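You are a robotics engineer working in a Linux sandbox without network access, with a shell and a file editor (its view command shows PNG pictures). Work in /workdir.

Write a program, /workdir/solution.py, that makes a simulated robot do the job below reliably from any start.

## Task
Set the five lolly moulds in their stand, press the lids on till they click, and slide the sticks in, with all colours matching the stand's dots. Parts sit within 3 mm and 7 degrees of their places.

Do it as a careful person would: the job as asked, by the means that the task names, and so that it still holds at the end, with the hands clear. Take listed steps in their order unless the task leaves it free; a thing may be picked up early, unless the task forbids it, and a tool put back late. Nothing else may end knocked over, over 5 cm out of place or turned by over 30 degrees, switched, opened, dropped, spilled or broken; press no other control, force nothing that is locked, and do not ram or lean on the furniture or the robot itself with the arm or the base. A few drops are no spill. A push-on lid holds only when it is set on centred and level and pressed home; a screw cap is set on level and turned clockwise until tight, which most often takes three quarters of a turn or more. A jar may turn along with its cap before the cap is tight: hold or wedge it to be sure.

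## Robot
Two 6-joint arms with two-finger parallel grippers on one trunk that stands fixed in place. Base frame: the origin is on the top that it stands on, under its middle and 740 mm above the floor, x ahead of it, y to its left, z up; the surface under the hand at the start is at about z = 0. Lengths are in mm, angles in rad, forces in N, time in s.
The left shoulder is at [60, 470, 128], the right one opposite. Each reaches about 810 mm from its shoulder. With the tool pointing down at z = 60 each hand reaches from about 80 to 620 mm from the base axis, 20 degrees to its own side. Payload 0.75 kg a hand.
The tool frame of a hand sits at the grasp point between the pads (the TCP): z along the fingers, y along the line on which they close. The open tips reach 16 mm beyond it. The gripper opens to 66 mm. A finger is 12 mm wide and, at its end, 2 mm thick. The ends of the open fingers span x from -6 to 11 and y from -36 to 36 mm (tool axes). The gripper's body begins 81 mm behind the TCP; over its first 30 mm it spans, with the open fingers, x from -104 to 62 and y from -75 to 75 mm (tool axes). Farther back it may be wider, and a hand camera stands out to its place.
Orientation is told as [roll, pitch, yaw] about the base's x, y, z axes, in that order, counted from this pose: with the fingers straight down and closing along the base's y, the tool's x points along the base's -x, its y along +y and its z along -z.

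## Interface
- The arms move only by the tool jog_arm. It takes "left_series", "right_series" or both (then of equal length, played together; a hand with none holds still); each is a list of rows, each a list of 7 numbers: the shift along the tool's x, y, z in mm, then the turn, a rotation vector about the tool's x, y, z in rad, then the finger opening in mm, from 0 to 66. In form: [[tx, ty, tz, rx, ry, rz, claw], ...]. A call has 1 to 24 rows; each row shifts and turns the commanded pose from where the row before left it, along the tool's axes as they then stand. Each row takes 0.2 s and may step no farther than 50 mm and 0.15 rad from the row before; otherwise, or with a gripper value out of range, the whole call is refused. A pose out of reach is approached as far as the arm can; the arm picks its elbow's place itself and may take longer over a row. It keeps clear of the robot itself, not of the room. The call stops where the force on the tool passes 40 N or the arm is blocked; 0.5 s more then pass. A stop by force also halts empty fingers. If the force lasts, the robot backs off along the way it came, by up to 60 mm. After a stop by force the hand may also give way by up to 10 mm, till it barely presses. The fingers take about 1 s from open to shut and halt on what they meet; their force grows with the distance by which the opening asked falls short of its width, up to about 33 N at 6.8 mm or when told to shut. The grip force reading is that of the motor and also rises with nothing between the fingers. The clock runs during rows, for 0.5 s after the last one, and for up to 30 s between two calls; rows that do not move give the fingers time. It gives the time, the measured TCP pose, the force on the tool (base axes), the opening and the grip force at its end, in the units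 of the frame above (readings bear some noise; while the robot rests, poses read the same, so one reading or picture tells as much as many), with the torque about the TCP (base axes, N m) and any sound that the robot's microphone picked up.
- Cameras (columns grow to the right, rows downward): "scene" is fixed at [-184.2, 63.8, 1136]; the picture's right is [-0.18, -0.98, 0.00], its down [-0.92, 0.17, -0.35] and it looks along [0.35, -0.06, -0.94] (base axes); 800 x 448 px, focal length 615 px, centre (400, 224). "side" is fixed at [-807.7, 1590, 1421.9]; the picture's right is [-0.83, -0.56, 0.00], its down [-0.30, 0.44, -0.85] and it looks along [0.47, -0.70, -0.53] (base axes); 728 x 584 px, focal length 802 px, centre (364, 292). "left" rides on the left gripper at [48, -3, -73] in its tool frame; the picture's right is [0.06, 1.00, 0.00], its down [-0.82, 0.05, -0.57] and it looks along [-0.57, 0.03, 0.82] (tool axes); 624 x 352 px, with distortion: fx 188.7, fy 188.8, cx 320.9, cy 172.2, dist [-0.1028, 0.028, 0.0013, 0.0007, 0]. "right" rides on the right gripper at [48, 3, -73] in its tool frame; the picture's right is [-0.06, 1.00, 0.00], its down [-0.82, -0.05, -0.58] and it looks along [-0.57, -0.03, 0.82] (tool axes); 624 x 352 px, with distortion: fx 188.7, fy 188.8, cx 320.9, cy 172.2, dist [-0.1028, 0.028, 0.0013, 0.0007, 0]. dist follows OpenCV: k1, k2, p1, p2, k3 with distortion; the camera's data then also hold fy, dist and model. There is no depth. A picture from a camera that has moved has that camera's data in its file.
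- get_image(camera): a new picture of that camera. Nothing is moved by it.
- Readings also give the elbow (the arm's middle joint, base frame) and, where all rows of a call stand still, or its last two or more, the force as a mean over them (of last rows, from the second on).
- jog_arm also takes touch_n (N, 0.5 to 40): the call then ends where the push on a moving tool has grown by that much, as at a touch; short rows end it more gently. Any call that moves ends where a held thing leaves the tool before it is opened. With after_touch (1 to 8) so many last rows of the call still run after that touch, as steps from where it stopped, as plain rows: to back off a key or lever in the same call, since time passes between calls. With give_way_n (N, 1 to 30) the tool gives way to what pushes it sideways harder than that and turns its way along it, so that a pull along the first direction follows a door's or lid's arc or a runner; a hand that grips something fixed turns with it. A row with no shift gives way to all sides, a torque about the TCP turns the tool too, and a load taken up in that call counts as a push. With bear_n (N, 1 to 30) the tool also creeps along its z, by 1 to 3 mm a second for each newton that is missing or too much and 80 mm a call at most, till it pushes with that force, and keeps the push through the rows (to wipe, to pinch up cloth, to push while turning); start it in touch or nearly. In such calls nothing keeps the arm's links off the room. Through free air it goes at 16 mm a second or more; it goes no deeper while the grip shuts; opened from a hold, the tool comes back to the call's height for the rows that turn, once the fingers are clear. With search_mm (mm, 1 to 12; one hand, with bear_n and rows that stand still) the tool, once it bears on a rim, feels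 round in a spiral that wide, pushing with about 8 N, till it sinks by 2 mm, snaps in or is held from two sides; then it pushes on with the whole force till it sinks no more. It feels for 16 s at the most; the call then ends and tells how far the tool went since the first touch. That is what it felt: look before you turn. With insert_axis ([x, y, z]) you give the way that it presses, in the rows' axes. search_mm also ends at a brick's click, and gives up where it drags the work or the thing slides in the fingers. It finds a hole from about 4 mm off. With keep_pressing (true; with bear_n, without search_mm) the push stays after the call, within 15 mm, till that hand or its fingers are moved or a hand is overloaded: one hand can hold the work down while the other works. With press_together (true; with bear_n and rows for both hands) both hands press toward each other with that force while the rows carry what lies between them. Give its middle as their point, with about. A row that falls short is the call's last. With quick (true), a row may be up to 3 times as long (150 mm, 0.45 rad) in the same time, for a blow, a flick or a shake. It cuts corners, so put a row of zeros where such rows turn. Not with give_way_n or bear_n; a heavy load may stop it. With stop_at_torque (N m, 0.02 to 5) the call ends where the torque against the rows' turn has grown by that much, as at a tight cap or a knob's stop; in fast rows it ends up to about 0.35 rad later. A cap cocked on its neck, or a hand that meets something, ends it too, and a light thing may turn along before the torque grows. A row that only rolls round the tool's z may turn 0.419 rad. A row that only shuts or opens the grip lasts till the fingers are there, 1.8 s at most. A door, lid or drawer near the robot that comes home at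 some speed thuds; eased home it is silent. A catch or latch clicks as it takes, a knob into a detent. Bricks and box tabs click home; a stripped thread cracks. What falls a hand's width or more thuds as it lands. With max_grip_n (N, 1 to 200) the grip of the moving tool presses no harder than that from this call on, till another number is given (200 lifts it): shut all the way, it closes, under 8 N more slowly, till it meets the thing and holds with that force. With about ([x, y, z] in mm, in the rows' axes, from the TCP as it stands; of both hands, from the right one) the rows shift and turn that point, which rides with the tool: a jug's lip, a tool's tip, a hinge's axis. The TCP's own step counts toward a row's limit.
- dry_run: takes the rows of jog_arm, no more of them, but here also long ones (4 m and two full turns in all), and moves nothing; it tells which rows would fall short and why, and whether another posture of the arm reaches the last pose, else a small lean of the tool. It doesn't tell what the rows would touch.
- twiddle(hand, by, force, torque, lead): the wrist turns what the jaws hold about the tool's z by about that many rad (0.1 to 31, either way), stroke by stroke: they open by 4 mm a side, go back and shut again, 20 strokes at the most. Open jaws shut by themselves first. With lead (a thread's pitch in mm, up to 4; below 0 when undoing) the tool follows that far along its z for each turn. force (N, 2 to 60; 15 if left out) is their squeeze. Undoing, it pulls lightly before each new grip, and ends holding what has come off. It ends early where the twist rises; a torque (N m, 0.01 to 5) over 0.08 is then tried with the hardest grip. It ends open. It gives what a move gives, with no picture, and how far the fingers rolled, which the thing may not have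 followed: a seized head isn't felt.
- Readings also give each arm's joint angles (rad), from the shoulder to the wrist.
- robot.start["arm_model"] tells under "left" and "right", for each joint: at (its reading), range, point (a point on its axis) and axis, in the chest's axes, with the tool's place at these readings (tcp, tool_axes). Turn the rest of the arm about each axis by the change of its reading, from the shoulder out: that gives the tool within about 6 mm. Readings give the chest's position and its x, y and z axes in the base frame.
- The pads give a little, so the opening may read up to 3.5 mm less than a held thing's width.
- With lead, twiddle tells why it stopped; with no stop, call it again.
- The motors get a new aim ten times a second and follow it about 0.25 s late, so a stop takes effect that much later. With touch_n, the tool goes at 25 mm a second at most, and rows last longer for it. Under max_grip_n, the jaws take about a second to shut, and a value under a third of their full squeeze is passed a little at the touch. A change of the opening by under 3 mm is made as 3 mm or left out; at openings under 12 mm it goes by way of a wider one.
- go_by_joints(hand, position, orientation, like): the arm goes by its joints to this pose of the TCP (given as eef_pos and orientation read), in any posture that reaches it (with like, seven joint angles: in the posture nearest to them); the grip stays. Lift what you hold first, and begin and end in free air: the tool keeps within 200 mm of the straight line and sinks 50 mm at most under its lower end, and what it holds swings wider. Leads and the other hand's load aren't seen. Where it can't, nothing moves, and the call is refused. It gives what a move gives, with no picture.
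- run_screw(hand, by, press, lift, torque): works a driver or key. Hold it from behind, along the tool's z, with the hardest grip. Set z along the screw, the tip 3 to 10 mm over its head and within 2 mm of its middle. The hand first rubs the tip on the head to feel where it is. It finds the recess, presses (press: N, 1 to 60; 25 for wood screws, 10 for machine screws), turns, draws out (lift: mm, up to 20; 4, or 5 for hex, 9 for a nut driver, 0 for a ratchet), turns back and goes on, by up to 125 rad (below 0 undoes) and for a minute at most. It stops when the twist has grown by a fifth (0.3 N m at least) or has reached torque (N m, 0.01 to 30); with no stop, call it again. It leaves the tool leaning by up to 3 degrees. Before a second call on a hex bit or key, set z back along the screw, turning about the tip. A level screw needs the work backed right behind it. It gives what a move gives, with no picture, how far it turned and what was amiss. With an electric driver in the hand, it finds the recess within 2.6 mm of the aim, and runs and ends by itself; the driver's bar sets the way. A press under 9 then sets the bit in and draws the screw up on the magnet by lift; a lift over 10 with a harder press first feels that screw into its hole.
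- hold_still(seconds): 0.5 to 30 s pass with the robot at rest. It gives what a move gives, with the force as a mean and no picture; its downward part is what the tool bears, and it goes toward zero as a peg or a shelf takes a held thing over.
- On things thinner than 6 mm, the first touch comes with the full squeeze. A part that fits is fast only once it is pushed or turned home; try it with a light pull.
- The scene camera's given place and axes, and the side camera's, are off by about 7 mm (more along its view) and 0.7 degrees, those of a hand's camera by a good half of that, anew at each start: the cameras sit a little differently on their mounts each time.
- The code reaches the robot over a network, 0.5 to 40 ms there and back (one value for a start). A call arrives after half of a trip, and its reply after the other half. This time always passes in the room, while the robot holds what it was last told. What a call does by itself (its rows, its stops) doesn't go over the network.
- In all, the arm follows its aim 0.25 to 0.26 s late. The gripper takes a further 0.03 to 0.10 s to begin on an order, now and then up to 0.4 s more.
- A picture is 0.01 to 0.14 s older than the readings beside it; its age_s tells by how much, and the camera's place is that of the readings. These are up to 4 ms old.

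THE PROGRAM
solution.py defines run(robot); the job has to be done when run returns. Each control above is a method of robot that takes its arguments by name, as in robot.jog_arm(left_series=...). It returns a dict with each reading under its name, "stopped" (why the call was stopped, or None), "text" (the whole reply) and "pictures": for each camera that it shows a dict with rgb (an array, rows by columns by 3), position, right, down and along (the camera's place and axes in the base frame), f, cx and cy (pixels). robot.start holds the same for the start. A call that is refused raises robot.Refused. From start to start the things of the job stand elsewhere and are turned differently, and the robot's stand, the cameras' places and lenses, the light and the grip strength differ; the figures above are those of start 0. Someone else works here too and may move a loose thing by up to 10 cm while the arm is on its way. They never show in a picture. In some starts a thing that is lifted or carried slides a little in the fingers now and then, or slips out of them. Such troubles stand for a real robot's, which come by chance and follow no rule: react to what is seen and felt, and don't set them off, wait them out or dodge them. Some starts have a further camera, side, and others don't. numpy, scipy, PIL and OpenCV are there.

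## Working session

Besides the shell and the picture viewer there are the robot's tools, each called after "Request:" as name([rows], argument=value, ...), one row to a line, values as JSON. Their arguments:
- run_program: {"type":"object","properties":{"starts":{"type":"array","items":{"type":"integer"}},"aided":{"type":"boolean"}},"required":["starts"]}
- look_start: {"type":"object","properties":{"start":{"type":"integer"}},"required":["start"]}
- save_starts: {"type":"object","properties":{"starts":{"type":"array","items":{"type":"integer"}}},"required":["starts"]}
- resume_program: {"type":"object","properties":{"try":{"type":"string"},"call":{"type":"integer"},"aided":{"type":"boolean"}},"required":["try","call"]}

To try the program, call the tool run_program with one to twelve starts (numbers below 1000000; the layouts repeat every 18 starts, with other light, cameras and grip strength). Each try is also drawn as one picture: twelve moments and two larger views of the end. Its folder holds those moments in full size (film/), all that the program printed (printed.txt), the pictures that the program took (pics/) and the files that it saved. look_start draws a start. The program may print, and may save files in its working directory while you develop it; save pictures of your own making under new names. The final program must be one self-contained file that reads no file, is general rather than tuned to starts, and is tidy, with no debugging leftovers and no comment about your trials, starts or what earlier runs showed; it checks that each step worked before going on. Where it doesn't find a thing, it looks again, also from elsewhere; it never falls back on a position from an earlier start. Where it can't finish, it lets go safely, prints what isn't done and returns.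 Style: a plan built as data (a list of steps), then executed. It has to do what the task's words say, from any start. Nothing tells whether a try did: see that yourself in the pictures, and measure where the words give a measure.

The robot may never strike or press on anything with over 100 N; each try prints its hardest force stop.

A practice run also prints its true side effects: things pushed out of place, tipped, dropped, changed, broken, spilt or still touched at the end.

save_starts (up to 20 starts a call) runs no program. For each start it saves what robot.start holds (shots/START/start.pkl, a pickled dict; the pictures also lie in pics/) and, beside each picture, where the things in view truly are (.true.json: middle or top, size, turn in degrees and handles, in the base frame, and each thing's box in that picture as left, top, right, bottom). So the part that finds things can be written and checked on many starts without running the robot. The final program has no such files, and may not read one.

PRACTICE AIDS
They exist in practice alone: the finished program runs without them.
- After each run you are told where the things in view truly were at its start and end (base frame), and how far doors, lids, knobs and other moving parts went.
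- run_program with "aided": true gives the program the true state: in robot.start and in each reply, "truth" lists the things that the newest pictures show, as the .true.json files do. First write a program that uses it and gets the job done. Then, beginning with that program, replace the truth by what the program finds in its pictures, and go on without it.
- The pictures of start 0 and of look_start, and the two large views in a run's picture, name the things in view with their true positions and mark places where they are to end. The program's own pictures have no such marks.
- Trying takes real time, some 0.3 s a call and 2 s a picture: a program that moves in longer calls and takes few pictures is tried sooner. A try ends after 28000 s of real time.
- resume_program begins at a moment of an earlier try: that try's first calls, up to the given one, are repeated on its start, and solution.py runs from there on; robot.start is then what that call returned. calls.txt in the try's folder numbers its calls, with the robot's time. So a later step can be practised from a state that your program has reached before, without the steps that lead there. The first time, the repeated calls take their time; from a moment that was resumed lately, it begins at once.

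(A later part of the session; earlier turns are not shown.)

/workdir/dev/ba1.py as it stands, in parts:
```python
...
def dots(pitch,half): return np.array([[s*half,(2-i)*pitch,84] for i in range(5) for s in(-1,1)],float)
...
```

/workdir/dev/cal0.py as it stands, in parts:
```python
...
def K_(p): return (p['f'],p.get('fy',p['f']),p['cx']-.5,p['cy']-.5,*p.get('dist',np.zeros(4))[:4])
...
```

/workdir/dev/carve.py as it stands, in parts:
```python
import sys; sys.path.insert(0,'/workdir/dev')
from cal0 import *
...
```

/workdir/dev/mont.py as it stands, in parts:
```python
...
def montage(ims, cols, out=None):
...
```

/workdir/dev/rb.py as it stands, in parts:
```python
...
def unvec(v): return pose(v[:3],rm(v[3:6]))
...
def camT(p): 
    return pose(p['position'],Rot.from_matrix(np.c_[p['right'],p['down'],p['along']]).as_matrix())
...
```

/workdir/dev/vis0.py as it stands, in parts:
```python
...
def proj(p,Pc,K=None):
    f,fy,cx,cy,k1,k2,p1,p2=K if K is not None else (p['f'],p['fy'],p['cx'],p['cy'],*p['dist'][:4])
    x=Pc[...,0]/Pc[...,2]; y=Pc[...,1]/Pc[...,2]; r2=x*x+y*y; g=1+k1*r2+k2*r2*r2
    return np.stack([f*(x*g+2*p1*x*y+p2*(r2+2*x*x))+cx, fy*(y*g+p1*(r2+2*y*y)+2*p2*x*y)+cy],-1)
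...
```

View /workdir/v/a.png

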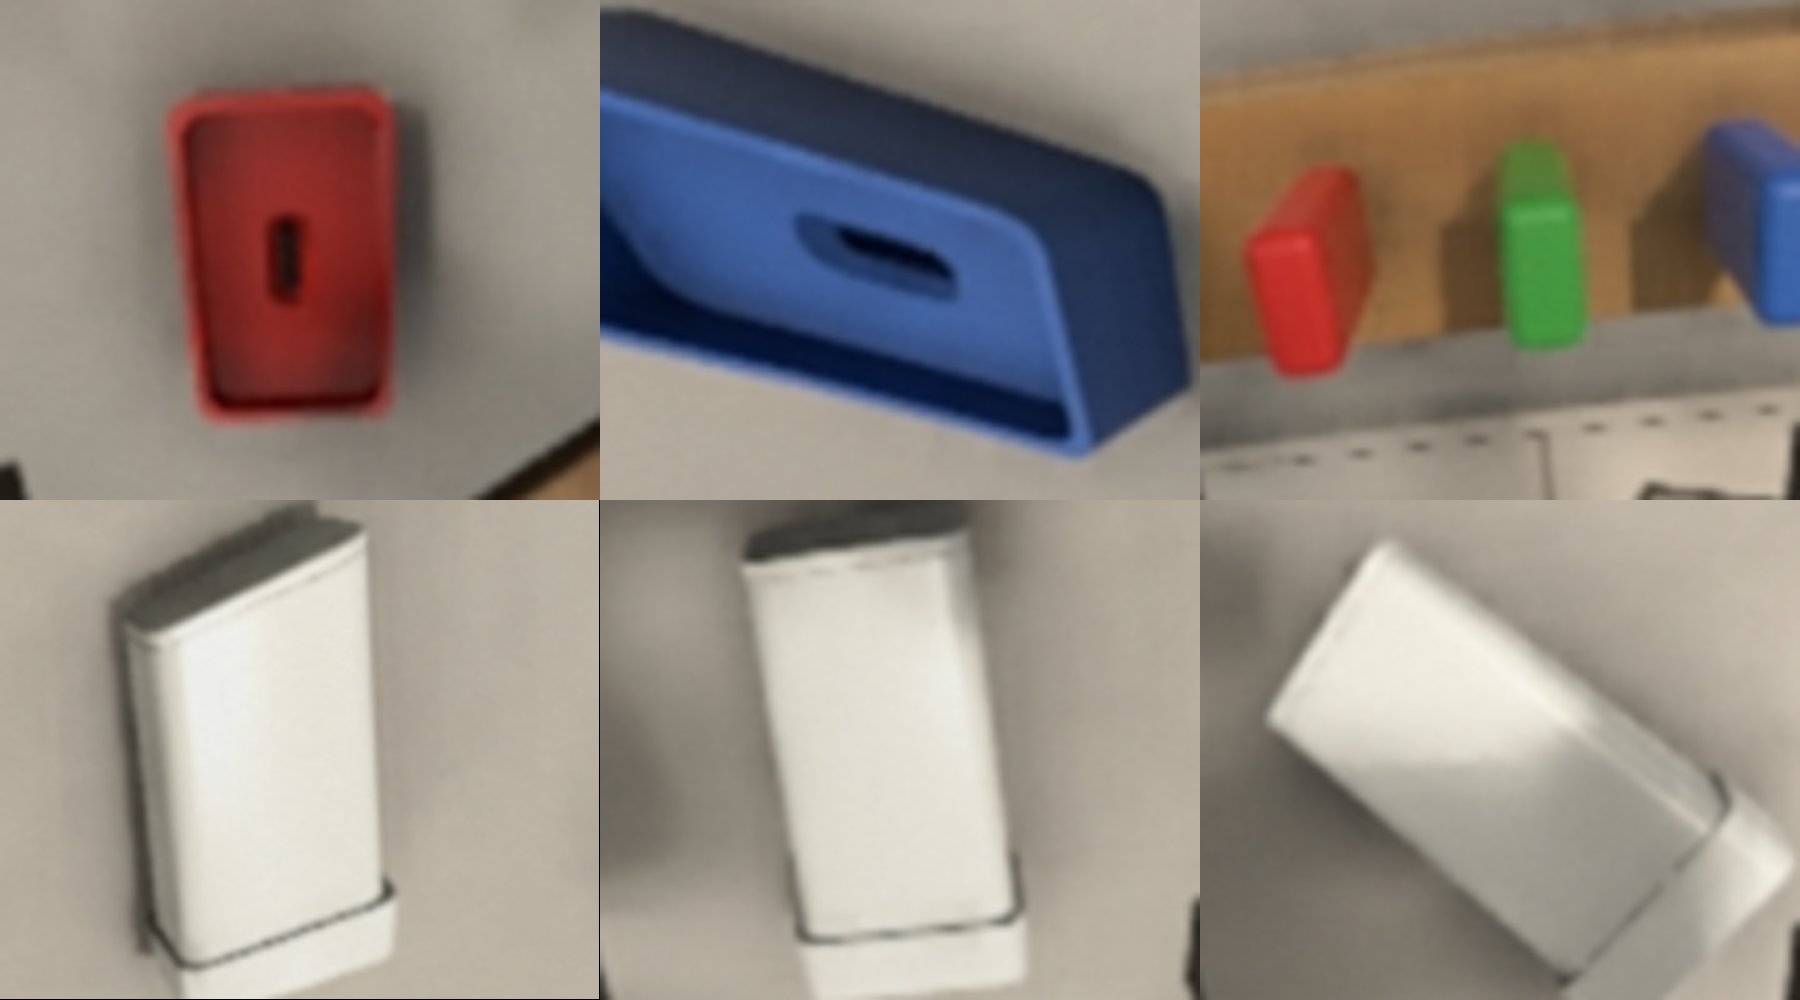

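```bash
cd /workdir; mkdir -p src; cat > src/a_geometry.py <<'E'
"""Lolly set: seat five moulds in their stand, press the lids on, slide the sticks in.

Each arm first learns its joint offsets and its camera's mount from the stand's dots. The left hand
lifts each lying mould and passes it to the right hand, which does all the fitting. Parts are located
by fitting their outlines to the hand cameras' pictures: on the table, in the fingers and in place.
Lengths are in mm and angles in rad; a pose is a 4 x 4 matrix.
"""
from collections import namedtuple
from dataclasses import dataclass, field

import cv2
import numpy as np
from scipy.optimize import least_squares, linear_sum_assignment
from scipy.spatial.transform import Rotation


class Trouble(Exception):
    """A step did not work out."""


# ---------------------------------------------------------------- poses

def rx(a):
    c, s = np.cos(a), np.sin(a)
    return np.array([[1, 0, 0], [0, c, -s], [0, s, c]])


def ry(a):
    c, s = np.cos(a), np.sin(a)
    return np.array([[c, 0, s], [0, 1, 0], [-s, 0, c]])


def rz(a):
    c, s = np.cos(a), np.sin(a)
    return np.array([[c, -s, 0], [s, c, 0], [0, 0, 1]])


def pose(place=(0, 0, 0), turn=np.eye(3)):
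    T = np.eye(4)
    T[:3, :3], T[:3, 3] = turn, place
    return T


def shift(x=0.0, y=0.0, z=0.0):
    return pose((x, y, z))


def turned(turn):
    return pose((0, 0, 0), turn)


def inv(T):
    return pose(-T[:3, :3].T @ T[:3, 3], T[:3, :3].T)


def apply(T, points):
    return np.asarray(points, float) @ T[:3, :3].T + T[:3, 3]


def to_vector(T):
    return np.r_[T[:3, 3], Rotation.from_matrix(T[:3, :3]).as_rotvec()]


def from_vector(v):
    return pose(v[:3], Rotation.from_rotvec(v[3:6]).as_matrix())


def norm(v):
    return np.linalg.norm(v, axis=-1)


def unit(v):
    return v / np.maximum(norm(v), 1e-9)[..., None]


def apart(A, B):
    """Distance and angle between two poses."""
    v = to_vector(inv(A) @ B)
    return norm(v[:3]), norm(v[3:])


def blend(A, B, share):
    return A @ from_vector(to_vector(inv(A) @ B) * share)


def heading(v):
    return np.arctan2(v[1], v[0])


DOWN = np.diag([-1.0, 1.0, -1.0])
HALF_TURN = turned(rz(np.pi))


def hand_down(x, y, z, yaw=0.0, pitch=0.0, roll=0.0):
    return pose((x, y, z), rz(yaw) @ ry(pitch) @ rx(roll) @ DOWN)


def nearer_twin(T, like):
    """Of a part's two poses that look the same, the one nearer to `like`."""
    return T if T[:3, 0] @ like[:3, 0] >= 0 else T @ HALF_TURN
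E
cat > src/c_shapes.py <<'E'


# ---------------------------------------------------------------- shapes
# A part's x runs along its width, its y along its thickness and its z up, as it stands in the stand.

Ring = namedtuple("Ring", "half_x half_y radius z")
Edges = namedtuple("Edges", "points tangents outward outer")


def ring_points(ring, counts):
    """Points round a rounded rectangle, counter-clockwise, with their outward normals."""
    n_x, n_y, n_corner = counts
    core = np.array([ring.half_x, ring.half_y]) - ring.radius
    bend = (np.arange(n_corner) + 0.5) / n_corner * np.pi / 2
    along_x, along_y = (np.arange(n_x) + 0.5) / n_x, (np.arange(n_y) + 0.5) / n_y
    angle = np.r_[np.zeros(n_y), bend, np.full(n_x, np.pi / 2), bend + np.pi / 2]
    x = np.r_[np.ones(n_y + n_corner), 1 - 2 * along_x, -np.ones(n_corner)]
    y = np.r_[2 * along_y - 1, np.ones(n_x + 2 * n_corner)]
    normals = np.c_[np.cos(angle), np.sin(angle), 0 * angle]
    half = np.c_[x * core[0], y * core[1], 0 * x] + ring.radius * normals
    return np.r_[half, -half] + [0, 0, ring.z], np.r_[normals, -normals]


def ring_counts(ring, step):
    return (int(round(2 * (ring.half_x - ring.radius) / step)), int(round(2 * (ring.half_y - ring.radius) / step)),
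            max(2, int(round(1.6 * ring.radius / step))))


def round_about(normals):
    return np.c_[-normals[:, 1], normals[:, 0], 0 * normals[:, 0]]


class Loft:
    """The convex solid between two rings."""

    def __init__(self, low, high, step=2.0):
        self.low, self.high, self.step = Ring(*low), Ring(*high), step
        counts = ring_counts(self.high, step)
        self.bottom, self.normals = ring_points(self.low, counts)
        self.top, _ = ring_points(self.high, counts)
        self.tangents = round_about(self.normals)
        self.sides = unit(np.cross(self.tangents, self.top - self.bottom))

    def depth(self, points):
        """How deep points lie inside; below 0 outside."""
        low, high = np.array(self.low), np.array(self.high)
        share = np.clip((points[..., 2:] - low[3]) / (high[3] - low[3]), 0, 1)
        ring = low[:3] + share * (high - low)[:3]
        over = np.abs(points[..., :2]) - ring[..., :2] + ring[..., 2:]
        across = ring[..., 2] - norm(np.maximum(over, 0)) - np.minimum(over.max(-1), 0)
        return np.minimum(across, np.minimum(points[..., 2] - low[3], high[3] - points[..., 2]))

    def edges(self, eye):
        facing = np.einsum("ij,ij->i", unit(eye - self.top), self.sides)
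        found = []
        for points, up in ((self.bottom, -1), (self.top, 1)):
            cap = up * (eye[2] - points[0, 2]) > 0
            seen = (facing > 0) | cap
            outward = self.sides * (-1 if not cap else 1) * 0 + self.sides + [0, 0, up]
            found.append(Edges(points[seen], self.tangents[seen], outward[seen], ((facing > 0) != cap)[seen]))
        count = max(2, int((self.high.z - self.low.z) / self.step))
        share = ((np.arange(count) + 0.5) / count)[:, None]
        for i in np.nonzero((facing > 0) != (np.roll(facing, -1) > 0))[0]:
            j = (i + 1) % len(facing)
            mix = facing[i] / (facing[i] - facing[j])
            a, b, side = (v[i] + mix * (v[j] - v[i]) for v in (self.bottom, self.top, self.sides))
            found.append(Edges(a + share * (b - a), np.tile(unit(b - a), (count, 1)), np.tile(side, (count, 1)),
                               np.ones(count, bool)))
        return found


class Mark:
    """A ring on a face that looks up: a dot, or the brim of a hollow. `within` is a brim that it is seen through."""

    def __init__(self, ring, at=(0, 0), step=2.0, within=None):
        self.ring, self.within = Ring(*ring), within and Loft(within[:3] + (within[3] - 1,), within[:3] + (within[3] + 1,))
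        points, self.normals = ring_points(self.ring, ring_counts(self.ring, step))
        self.points = points + [*at, 0]

    def edges(self, eye):
        seen = np.full(len(self.points), eye[2] > self.ring.z + 1)
        if self.within and seen.any():
            share = (self.within.low.z + 1 - self.ring.z) / (eye[2] - self.ring.z)
            seen = self.within.depth(self.points + share * (eye - self.points)) > 0.5
        return [Edges(self.points[seen], round_about(self.normals[seen]), self.normals[seen], np.zeros(seen.sum(), bool))]


class Shape:
    def __init__(self, solids, marks=()):
        self.solids, self.marks = list(solids), list(marks)

    def hides(self, points, eye, skip=None, margin=-0.2):
        """Which points lie behind this shape as seen from the eye."""
        hidden = np.zeros(len(points), bool)
        for solid in self.solids:
            if solid is not skip and len(points):
                sight = eye - points
                rise = np.where(np.abs(sight[:, 2]) < 1e-6, 1e-6, sight[:, 2])
                ends = np.clip((np.array([[solid.low.z], [solid.high.z]]) - points[:, 2]) / rise, 0, 1)
                middle = -np.einsum("ij,ij->i", points[:, :2], sight[:, :2]) / (norm(sight[:, :2]) ** 2 + 1e-9)
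                span = np.hypot(solid.high.half_x, solid.high.half_y) / (norm(sight[:, :2]) + 1e-9)
                first = np.clip(middle - span, ends.min(0), ends.max(0))
                last = np.clip(middle + span, ends.min(0), ends.max(0))
                share = first[:, None] + np.linspace(0.03, 0.97, 12) * (last - first)[:, None]
                hidden |= solid.depth(points[:, None] + share[..., None] * sight[:, None]).max(1) > -margin
        return hidden

    def edges(self, eye):
        found = []
        for piece in self.solids + self.marks:
            mine = Edges(*map(np.concatenate, zip(*piece.edges(eye))))
            seen = ~self.hides(mine.points, eye, skip=piece) if piece in self.solids else slice(None)
            found.append([column[seen] for column in mine])
        return Edges(*map(np.concatenate, zip(*found)))
E
sed -i 's/outward = self.sides \* (-1 if not cap else 1) \* 0 + self.sides + \[0, 0, up\]/outward = self.sides + [0, 0, up]/' src/c_shapes.py
cat > dev/dims.py <<'E'
import sys; sys.path.insert(0,'/workdir/dev')
from cal0 import *
import cal0
G={}; exec(open('/workdir/src/a_geometry.py').read()+open('/workdir/src/c_shapes.py').read(),G)
Loft,Mark,Shape,unit,norm=[G[k] for k in 'Loft Mark Shape unit norm'.split()]
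def pr(p,T,P): return proj(p,ap(inv(p['C'])@T,P),K_(p))
def outline(p,shape,T):
    e=shape.edges(ap(inv(T),p['C'][:3,3])); u=pr(p,T,e.points); t=unit(pr(p,T,e.points+.1*e.tangents)-u); n=np.c_[t[:,1],-t[:,0]]
    n*=np.sign(((pr(p,T,e.points+.1*e.outward)-u)*n).sum(1))[:,None]
    return e,u,n
def search(p,u,n,R):
    if 'soft' not in p: p['soft']=cv2.GaussianBlur(p['rgb'].astype(np.float32),(0,0),.6)
    s=np.arange(-R-1,R+1.01,.25); pts=(u[:,None]+s[None,:,None]*n[:,None]).astype(np.float32)
    pf=cv2.remap(p['soft'],pts[...,0],pts[...,1],cv2.INTER_CUBIC); g=norm(pf[:,4:]-pf[:,:-4]); s=s[2:-2]
    pk=(g[:,1:-1]>=g[:,2:])&(g[:,1:-1]>g[:,:-2]); sc=pk*np.minimum(g[:,1:-1],25)*np.exp(-(s[1:-1]/R)**2); k=sc.argmax(1); i=np.arange(len(u))
    a,b,c=g[i,k],g[i,k+1],g[i,k+2]; d=s[k+1]+.25*(a-c)/(2*(a-2*b+c)-1e-9)
    ok=(sc[i,k]>3)&(pf.max(2).min(1)>38)&(u[:,0]>3)&(u[:,0]<620)&(u[:,1]>3)&(u[:,1]<348)
    return d,ok
def fitdims(make,x0,sig,obs,Rs=(6,4,3,2,1.5,1.5),names=None):
    """obs: list of (picture, key); make(x)-> shape, {key:pose}"""
    x=np.array(x0,float); sig=np.array(sig,float)
    for R in Rs:
        shape,Ts=make(x); M=[]
        for p,k in obs:
            e,u,n=outline(p,shape,Ts[k]); d,ok=search(p,u,n,R); M.append((u+d[:,None]*n)[ok])
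        def res(z):
            shape,Ts=make(x+z*sig); r=[]
            for (p,k),m in zip(obs,M):
                e,u,n=outline(p,shape,Ts[k]); j=norm(m[:,None]-u[None]).argmin(1); r.append(((m-u[j])*n[j]).sum(1))
            return np.concatenate(r)
        z=np.zeros(len(x)); r=res(z); J=np.stack([(res(.02*np.eye(len(x))[i])-r)/.02 for i in range(len(x))],1)
        J[np.abs(J).max(1)>60]=0
        for it in range(10):
            w=1/(1+((r+J@z)/(R/5))**2)**2; z=-np.linalg.solve(J.T@(J*w[:,None])+np.eye(len(x))*.3,J.T@(w*r)+.3*(x-x0)/sig)
        x=x+z*sig
    print('n',len(r),'med',np.median(abs(r)).round(3),dict(zip(names,x.round(2).tolist())) if names else x); return x
def draw(p,shape,T,size=480,pad=8):
    e,u,n=outline(p,shape,T); c=(u.min(0)+u.max(0))/2; w=(u.max(0)-u.min(0)).max()+2*pad; k=size/w; A=np.array([[k,0,size/2-k*c[0]],[0,k,size/2-k*c[1]]])
    im=cv2.warpAffine(p['rgb'][:,:,::-1],A,(size,size),flags=cv2.INTER_CUBIC)
    for a,o in zip(u@A[:,:2].T+A[:,2],e.outer): cv2.circle(im,tuple(np.round(a*8).astype(int).tolist()),10,(0,255,0) if o else (255,255,0),-1,cv2.LINE_AA,3)
    return im
E
cat > dev/dims1.py <<'E'
import sys; sys.path.insert(0,'/workdir/dev')
from dims import *; from mont import montage
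L,S=pickle.load(open('dev/d5.pkl','rb')); ims=[]
def stand(x):
    return Shape([],[Mark((x[0],x[0],x[0],84),(s*x[1],y)) for s in(-1,1) for y in(-100,-50,0,50,100)]+[Mark((x[2],x[3],x[4],84),(0,y)) for y in(-100,-50,0,50,100)]+[Mark((x[5],x[6],.5,84),step=5)]),{0:S}
x=fitdims(stand,[5.5,34.5,21,12,5,45,135],[1,1,1,1,1,3,3],[(L[k],0) for k in range(7)],(3,2,2,1.5),'dot half sx sy sr tx ty'.split()); ims.append(draw(L[2],stand(x)[0],S))
def lid(x):
    return Shape([Loft((x[0],x[1],x[2],0),(x[0],x[1],x[2],x[3]))],[Mark((x[0]-x[4],x[1]-x[4],x[2]-x[4],x[3])),Mark((x[6],x[7],x[7]*.8,x[5]),step=1)]),{0:pose([x[8],x[9],0],rz(x[10])),1:pose([x[11],x[12],0],rz(x[13]))}
ob=[(L[7],0),(L[7],1),(L[8],1),(L[9],1),(L[0],1),(L[0],0),(L[21],1)]
x=fitdims(lid,[26,17,4.5,17,2,10,7,3,341,-480,np.radians(143+90),245,-381,np.radians(-151+90)],[.5,.5,1,.5,.5,2,1,1,3,3,.05,3,3,.05],ob,names='hx hy r h wall floor sx sy'.split()); print(x[8:])
sh,Ts=lid(x); ims+=[draw(p,sh,Ts[k]) for p,k in ob[:4]]
def mould(x):
    Ts={k:pose([x[11+3*k],x[12+3*k],x[10]],rz(x[13+3*k]-np.pi/2)@rx(-np.pi/2+x[9]))@pose([0,0,42.5]) for k in range(3)}
    return Shape([Loft((x[0],x[1],x[2],-x[3]),(x[0],x[1],x[2],0)),Loft((x[6],x[7],x[8],-85),(x[4],x[5],x[8],-x[3]))]),Ts
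ob=[(L[k],0) for k in (22,23,24,25,26)]+[(L[22],1),(L[23],1),(L[26],1),(L[22],2)]
x=fitdims(mould,[23,14,5,13,21,12,17,8.5,4,.07,12,264,54,np.radians(94),158,31,np.radians(115),415,57,np.radians(75)],[.5,.5,1,2,1,1,1,1,1,.01,.5]+[3,3,.03]*3,ob,names='cx cy cr ch tx ty bx by r tilt z'.split()); print(x[9:])
sh,Ts=mould(x); ims+=[draw(p,sh,Ts[k]) for p,k in [ob[i] for i in (0,1,4,5,7)]]
def stick(x):
    Ts={k:pose([x[4],x[5],0],rz(x[6]))@pose([0,(k-2)*x[7],0]) for k in range(5)}
    return Shape([Loft((x[0],x[1],x[2],64),(x[0],x[1],x[2],x[3]))]),Ts
ob=[(L[j],k) for j in (16,17,18) for k in range(5)]+[(L[j],k) for j in (19,20,21) for k in (1,2)]
x=fitdims(stick,[10.5,5.5,2.5,109,410,-310,np.radians(4),34],[.5,.5,.5,1,3,3,.03,.5],ob,names='hx hy r top x y yaw pitch'.split())
sh,Ts=stick(x); ims+=[draw(p,sh,Ts[k]) for p,k in [ob[i] for i in (0,12)]]
montage(ims,4,'v/a.png')
E
time python3 dev/dims1.py
```

```text
n 3842 med 0.235 {'dot': 5.75, 'half': 34.43, 'sx': 21.74, 'sy': 12.75, 'sr': 4.6, 'tx': 44.06, 'ty': 134.64}
n 1495 med 0.321 {'hx': 26.47, 'hy': 17.16, 'r': 5.17, 'h': 15.37, 'wall': 1.29, 'floor': 9.52, 'sx': 7.64, 'sy': 2.23}
[ 338.865 -479.692    4.029  242.428 -380.599   -1.084]
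n 1544 med 0.232 {'cx': 22.89, 'cy': 14.54, 'cr': 5.39, 'ch': 14.98, 'tx': 21.07, 'ty': 11.33, 'bx': 17.05, 'by': 8.8, 'r': 4.04, 'tilt': 0.07, 'z': 11.58}
[  0.067  11.577 268.145  56.216   1.63  156.668  32.526   2.    419.518  56.217   1.29 ]
n 1890 med 0.389 {'hx': 9.87, 'hy': 4.89, 'r': 1.26, 'top': 107.8, 'x': 407.76, 'y': -311.35, 'yaw': 0.05, 'pitch': 34.11}
real	0m7.187s
user	0m6.745s
sys	0m0.557s
```

View /workdir/v/a.png

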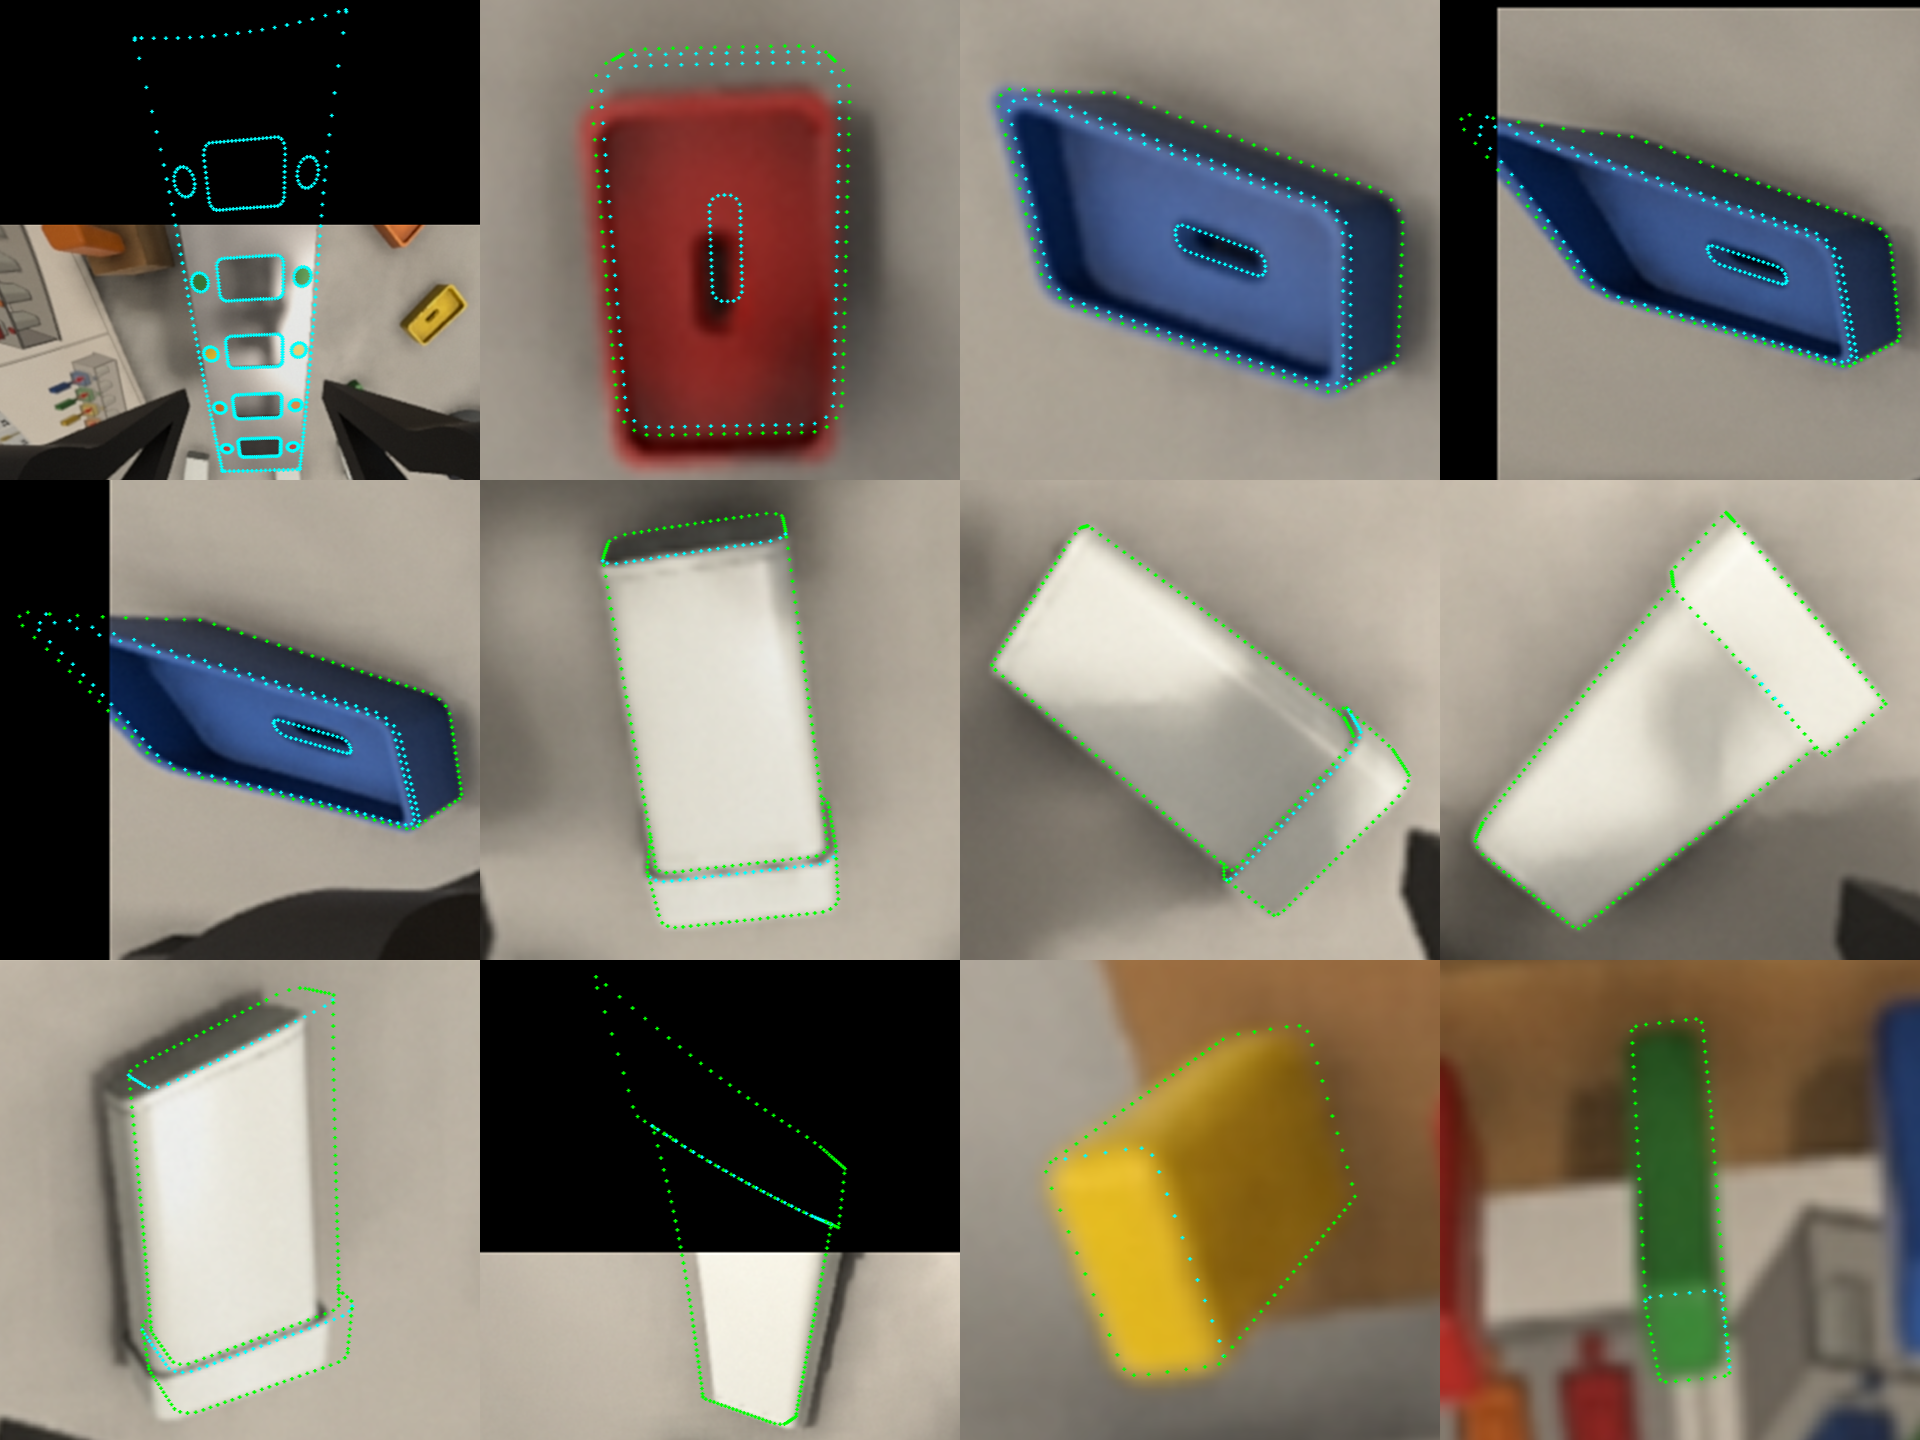

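```bash
cd /workdir; cat > dev/card.py <<'E'
import sys; sys.path.insert(0,'/workdir/dev')
from dims import *; from mont import montage
L,S=pickle.load(open('dev/d5.pkl','rb'))
# triangulate corners picked in the pictures
def ray(p,u):
    K=K_(p); x=cv2.undistortPointsIter(np.array([[u]],float),np.array([[K[0],0,K[2]],[0,K[1],K[3]],[0,0,1]]),np.array(K[4:]),None,None,(3,50,1e-8))[0,0]
    return p['C'][:3,:3]@unit(np.r_[x,1])
def tri(obs):
    A=0;b=0
    for p,u in obs: d=ray(p,u); M=np.eye(3)-np.outer(d,d); A=A+M; b=b+M@p['C'][:3,3]
    return np.linalg.solve(A,b)
sc=L[29]; sc['C']=camT(sc)@unvec([-1.11,-5.02,.19,.014,-.003,-.001])
st=pickle.load(open('shots/2/start.pkl','rb'))['pictures']['scene']; st['C']=sc['C']
print(tri([(L[17],(521,82)),(L[16],(535,115)),(L[18],(516,51))]))
print(tri([(L[17],(232,112)),(L[18],(233,82)),(st,(637,375))]))
print(tri([(L[18],(268,245)),(st,(772,181))]))
print(tri([(L[18],(496,231)),(st,(572,103))]))
def rect(p,x0,lean,yaw=0):
    g=np.mgrid[320:-40:-.6,60:-480:-.6]; P=np.stack([x0+g[0]*np.sin(lean),g[1],g[0]*np.cos(lean)],-1)
    u=pr(p,np.eye(4),P.reshape(-1,3)).reshape(P.shape[:2]+(2,)).astype(np.float32)
    return cv2.remap(p['rgb'][:,:,::-1],u[...,0],u[...,1],cv2.INTER_CUBIC)
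montage([rect(p,455,np.radians(35)) for p in (L[17],L[18],st,L[0])],2,'v/a.png')
E
python3 dev/card.py
```

```text
[463.227 -29.777   3.72 ]
[ 484.32  -452.516    4.973]
[ 629.16  -440.633  264.82 ]
[610.91   -7.455 260.251]
```

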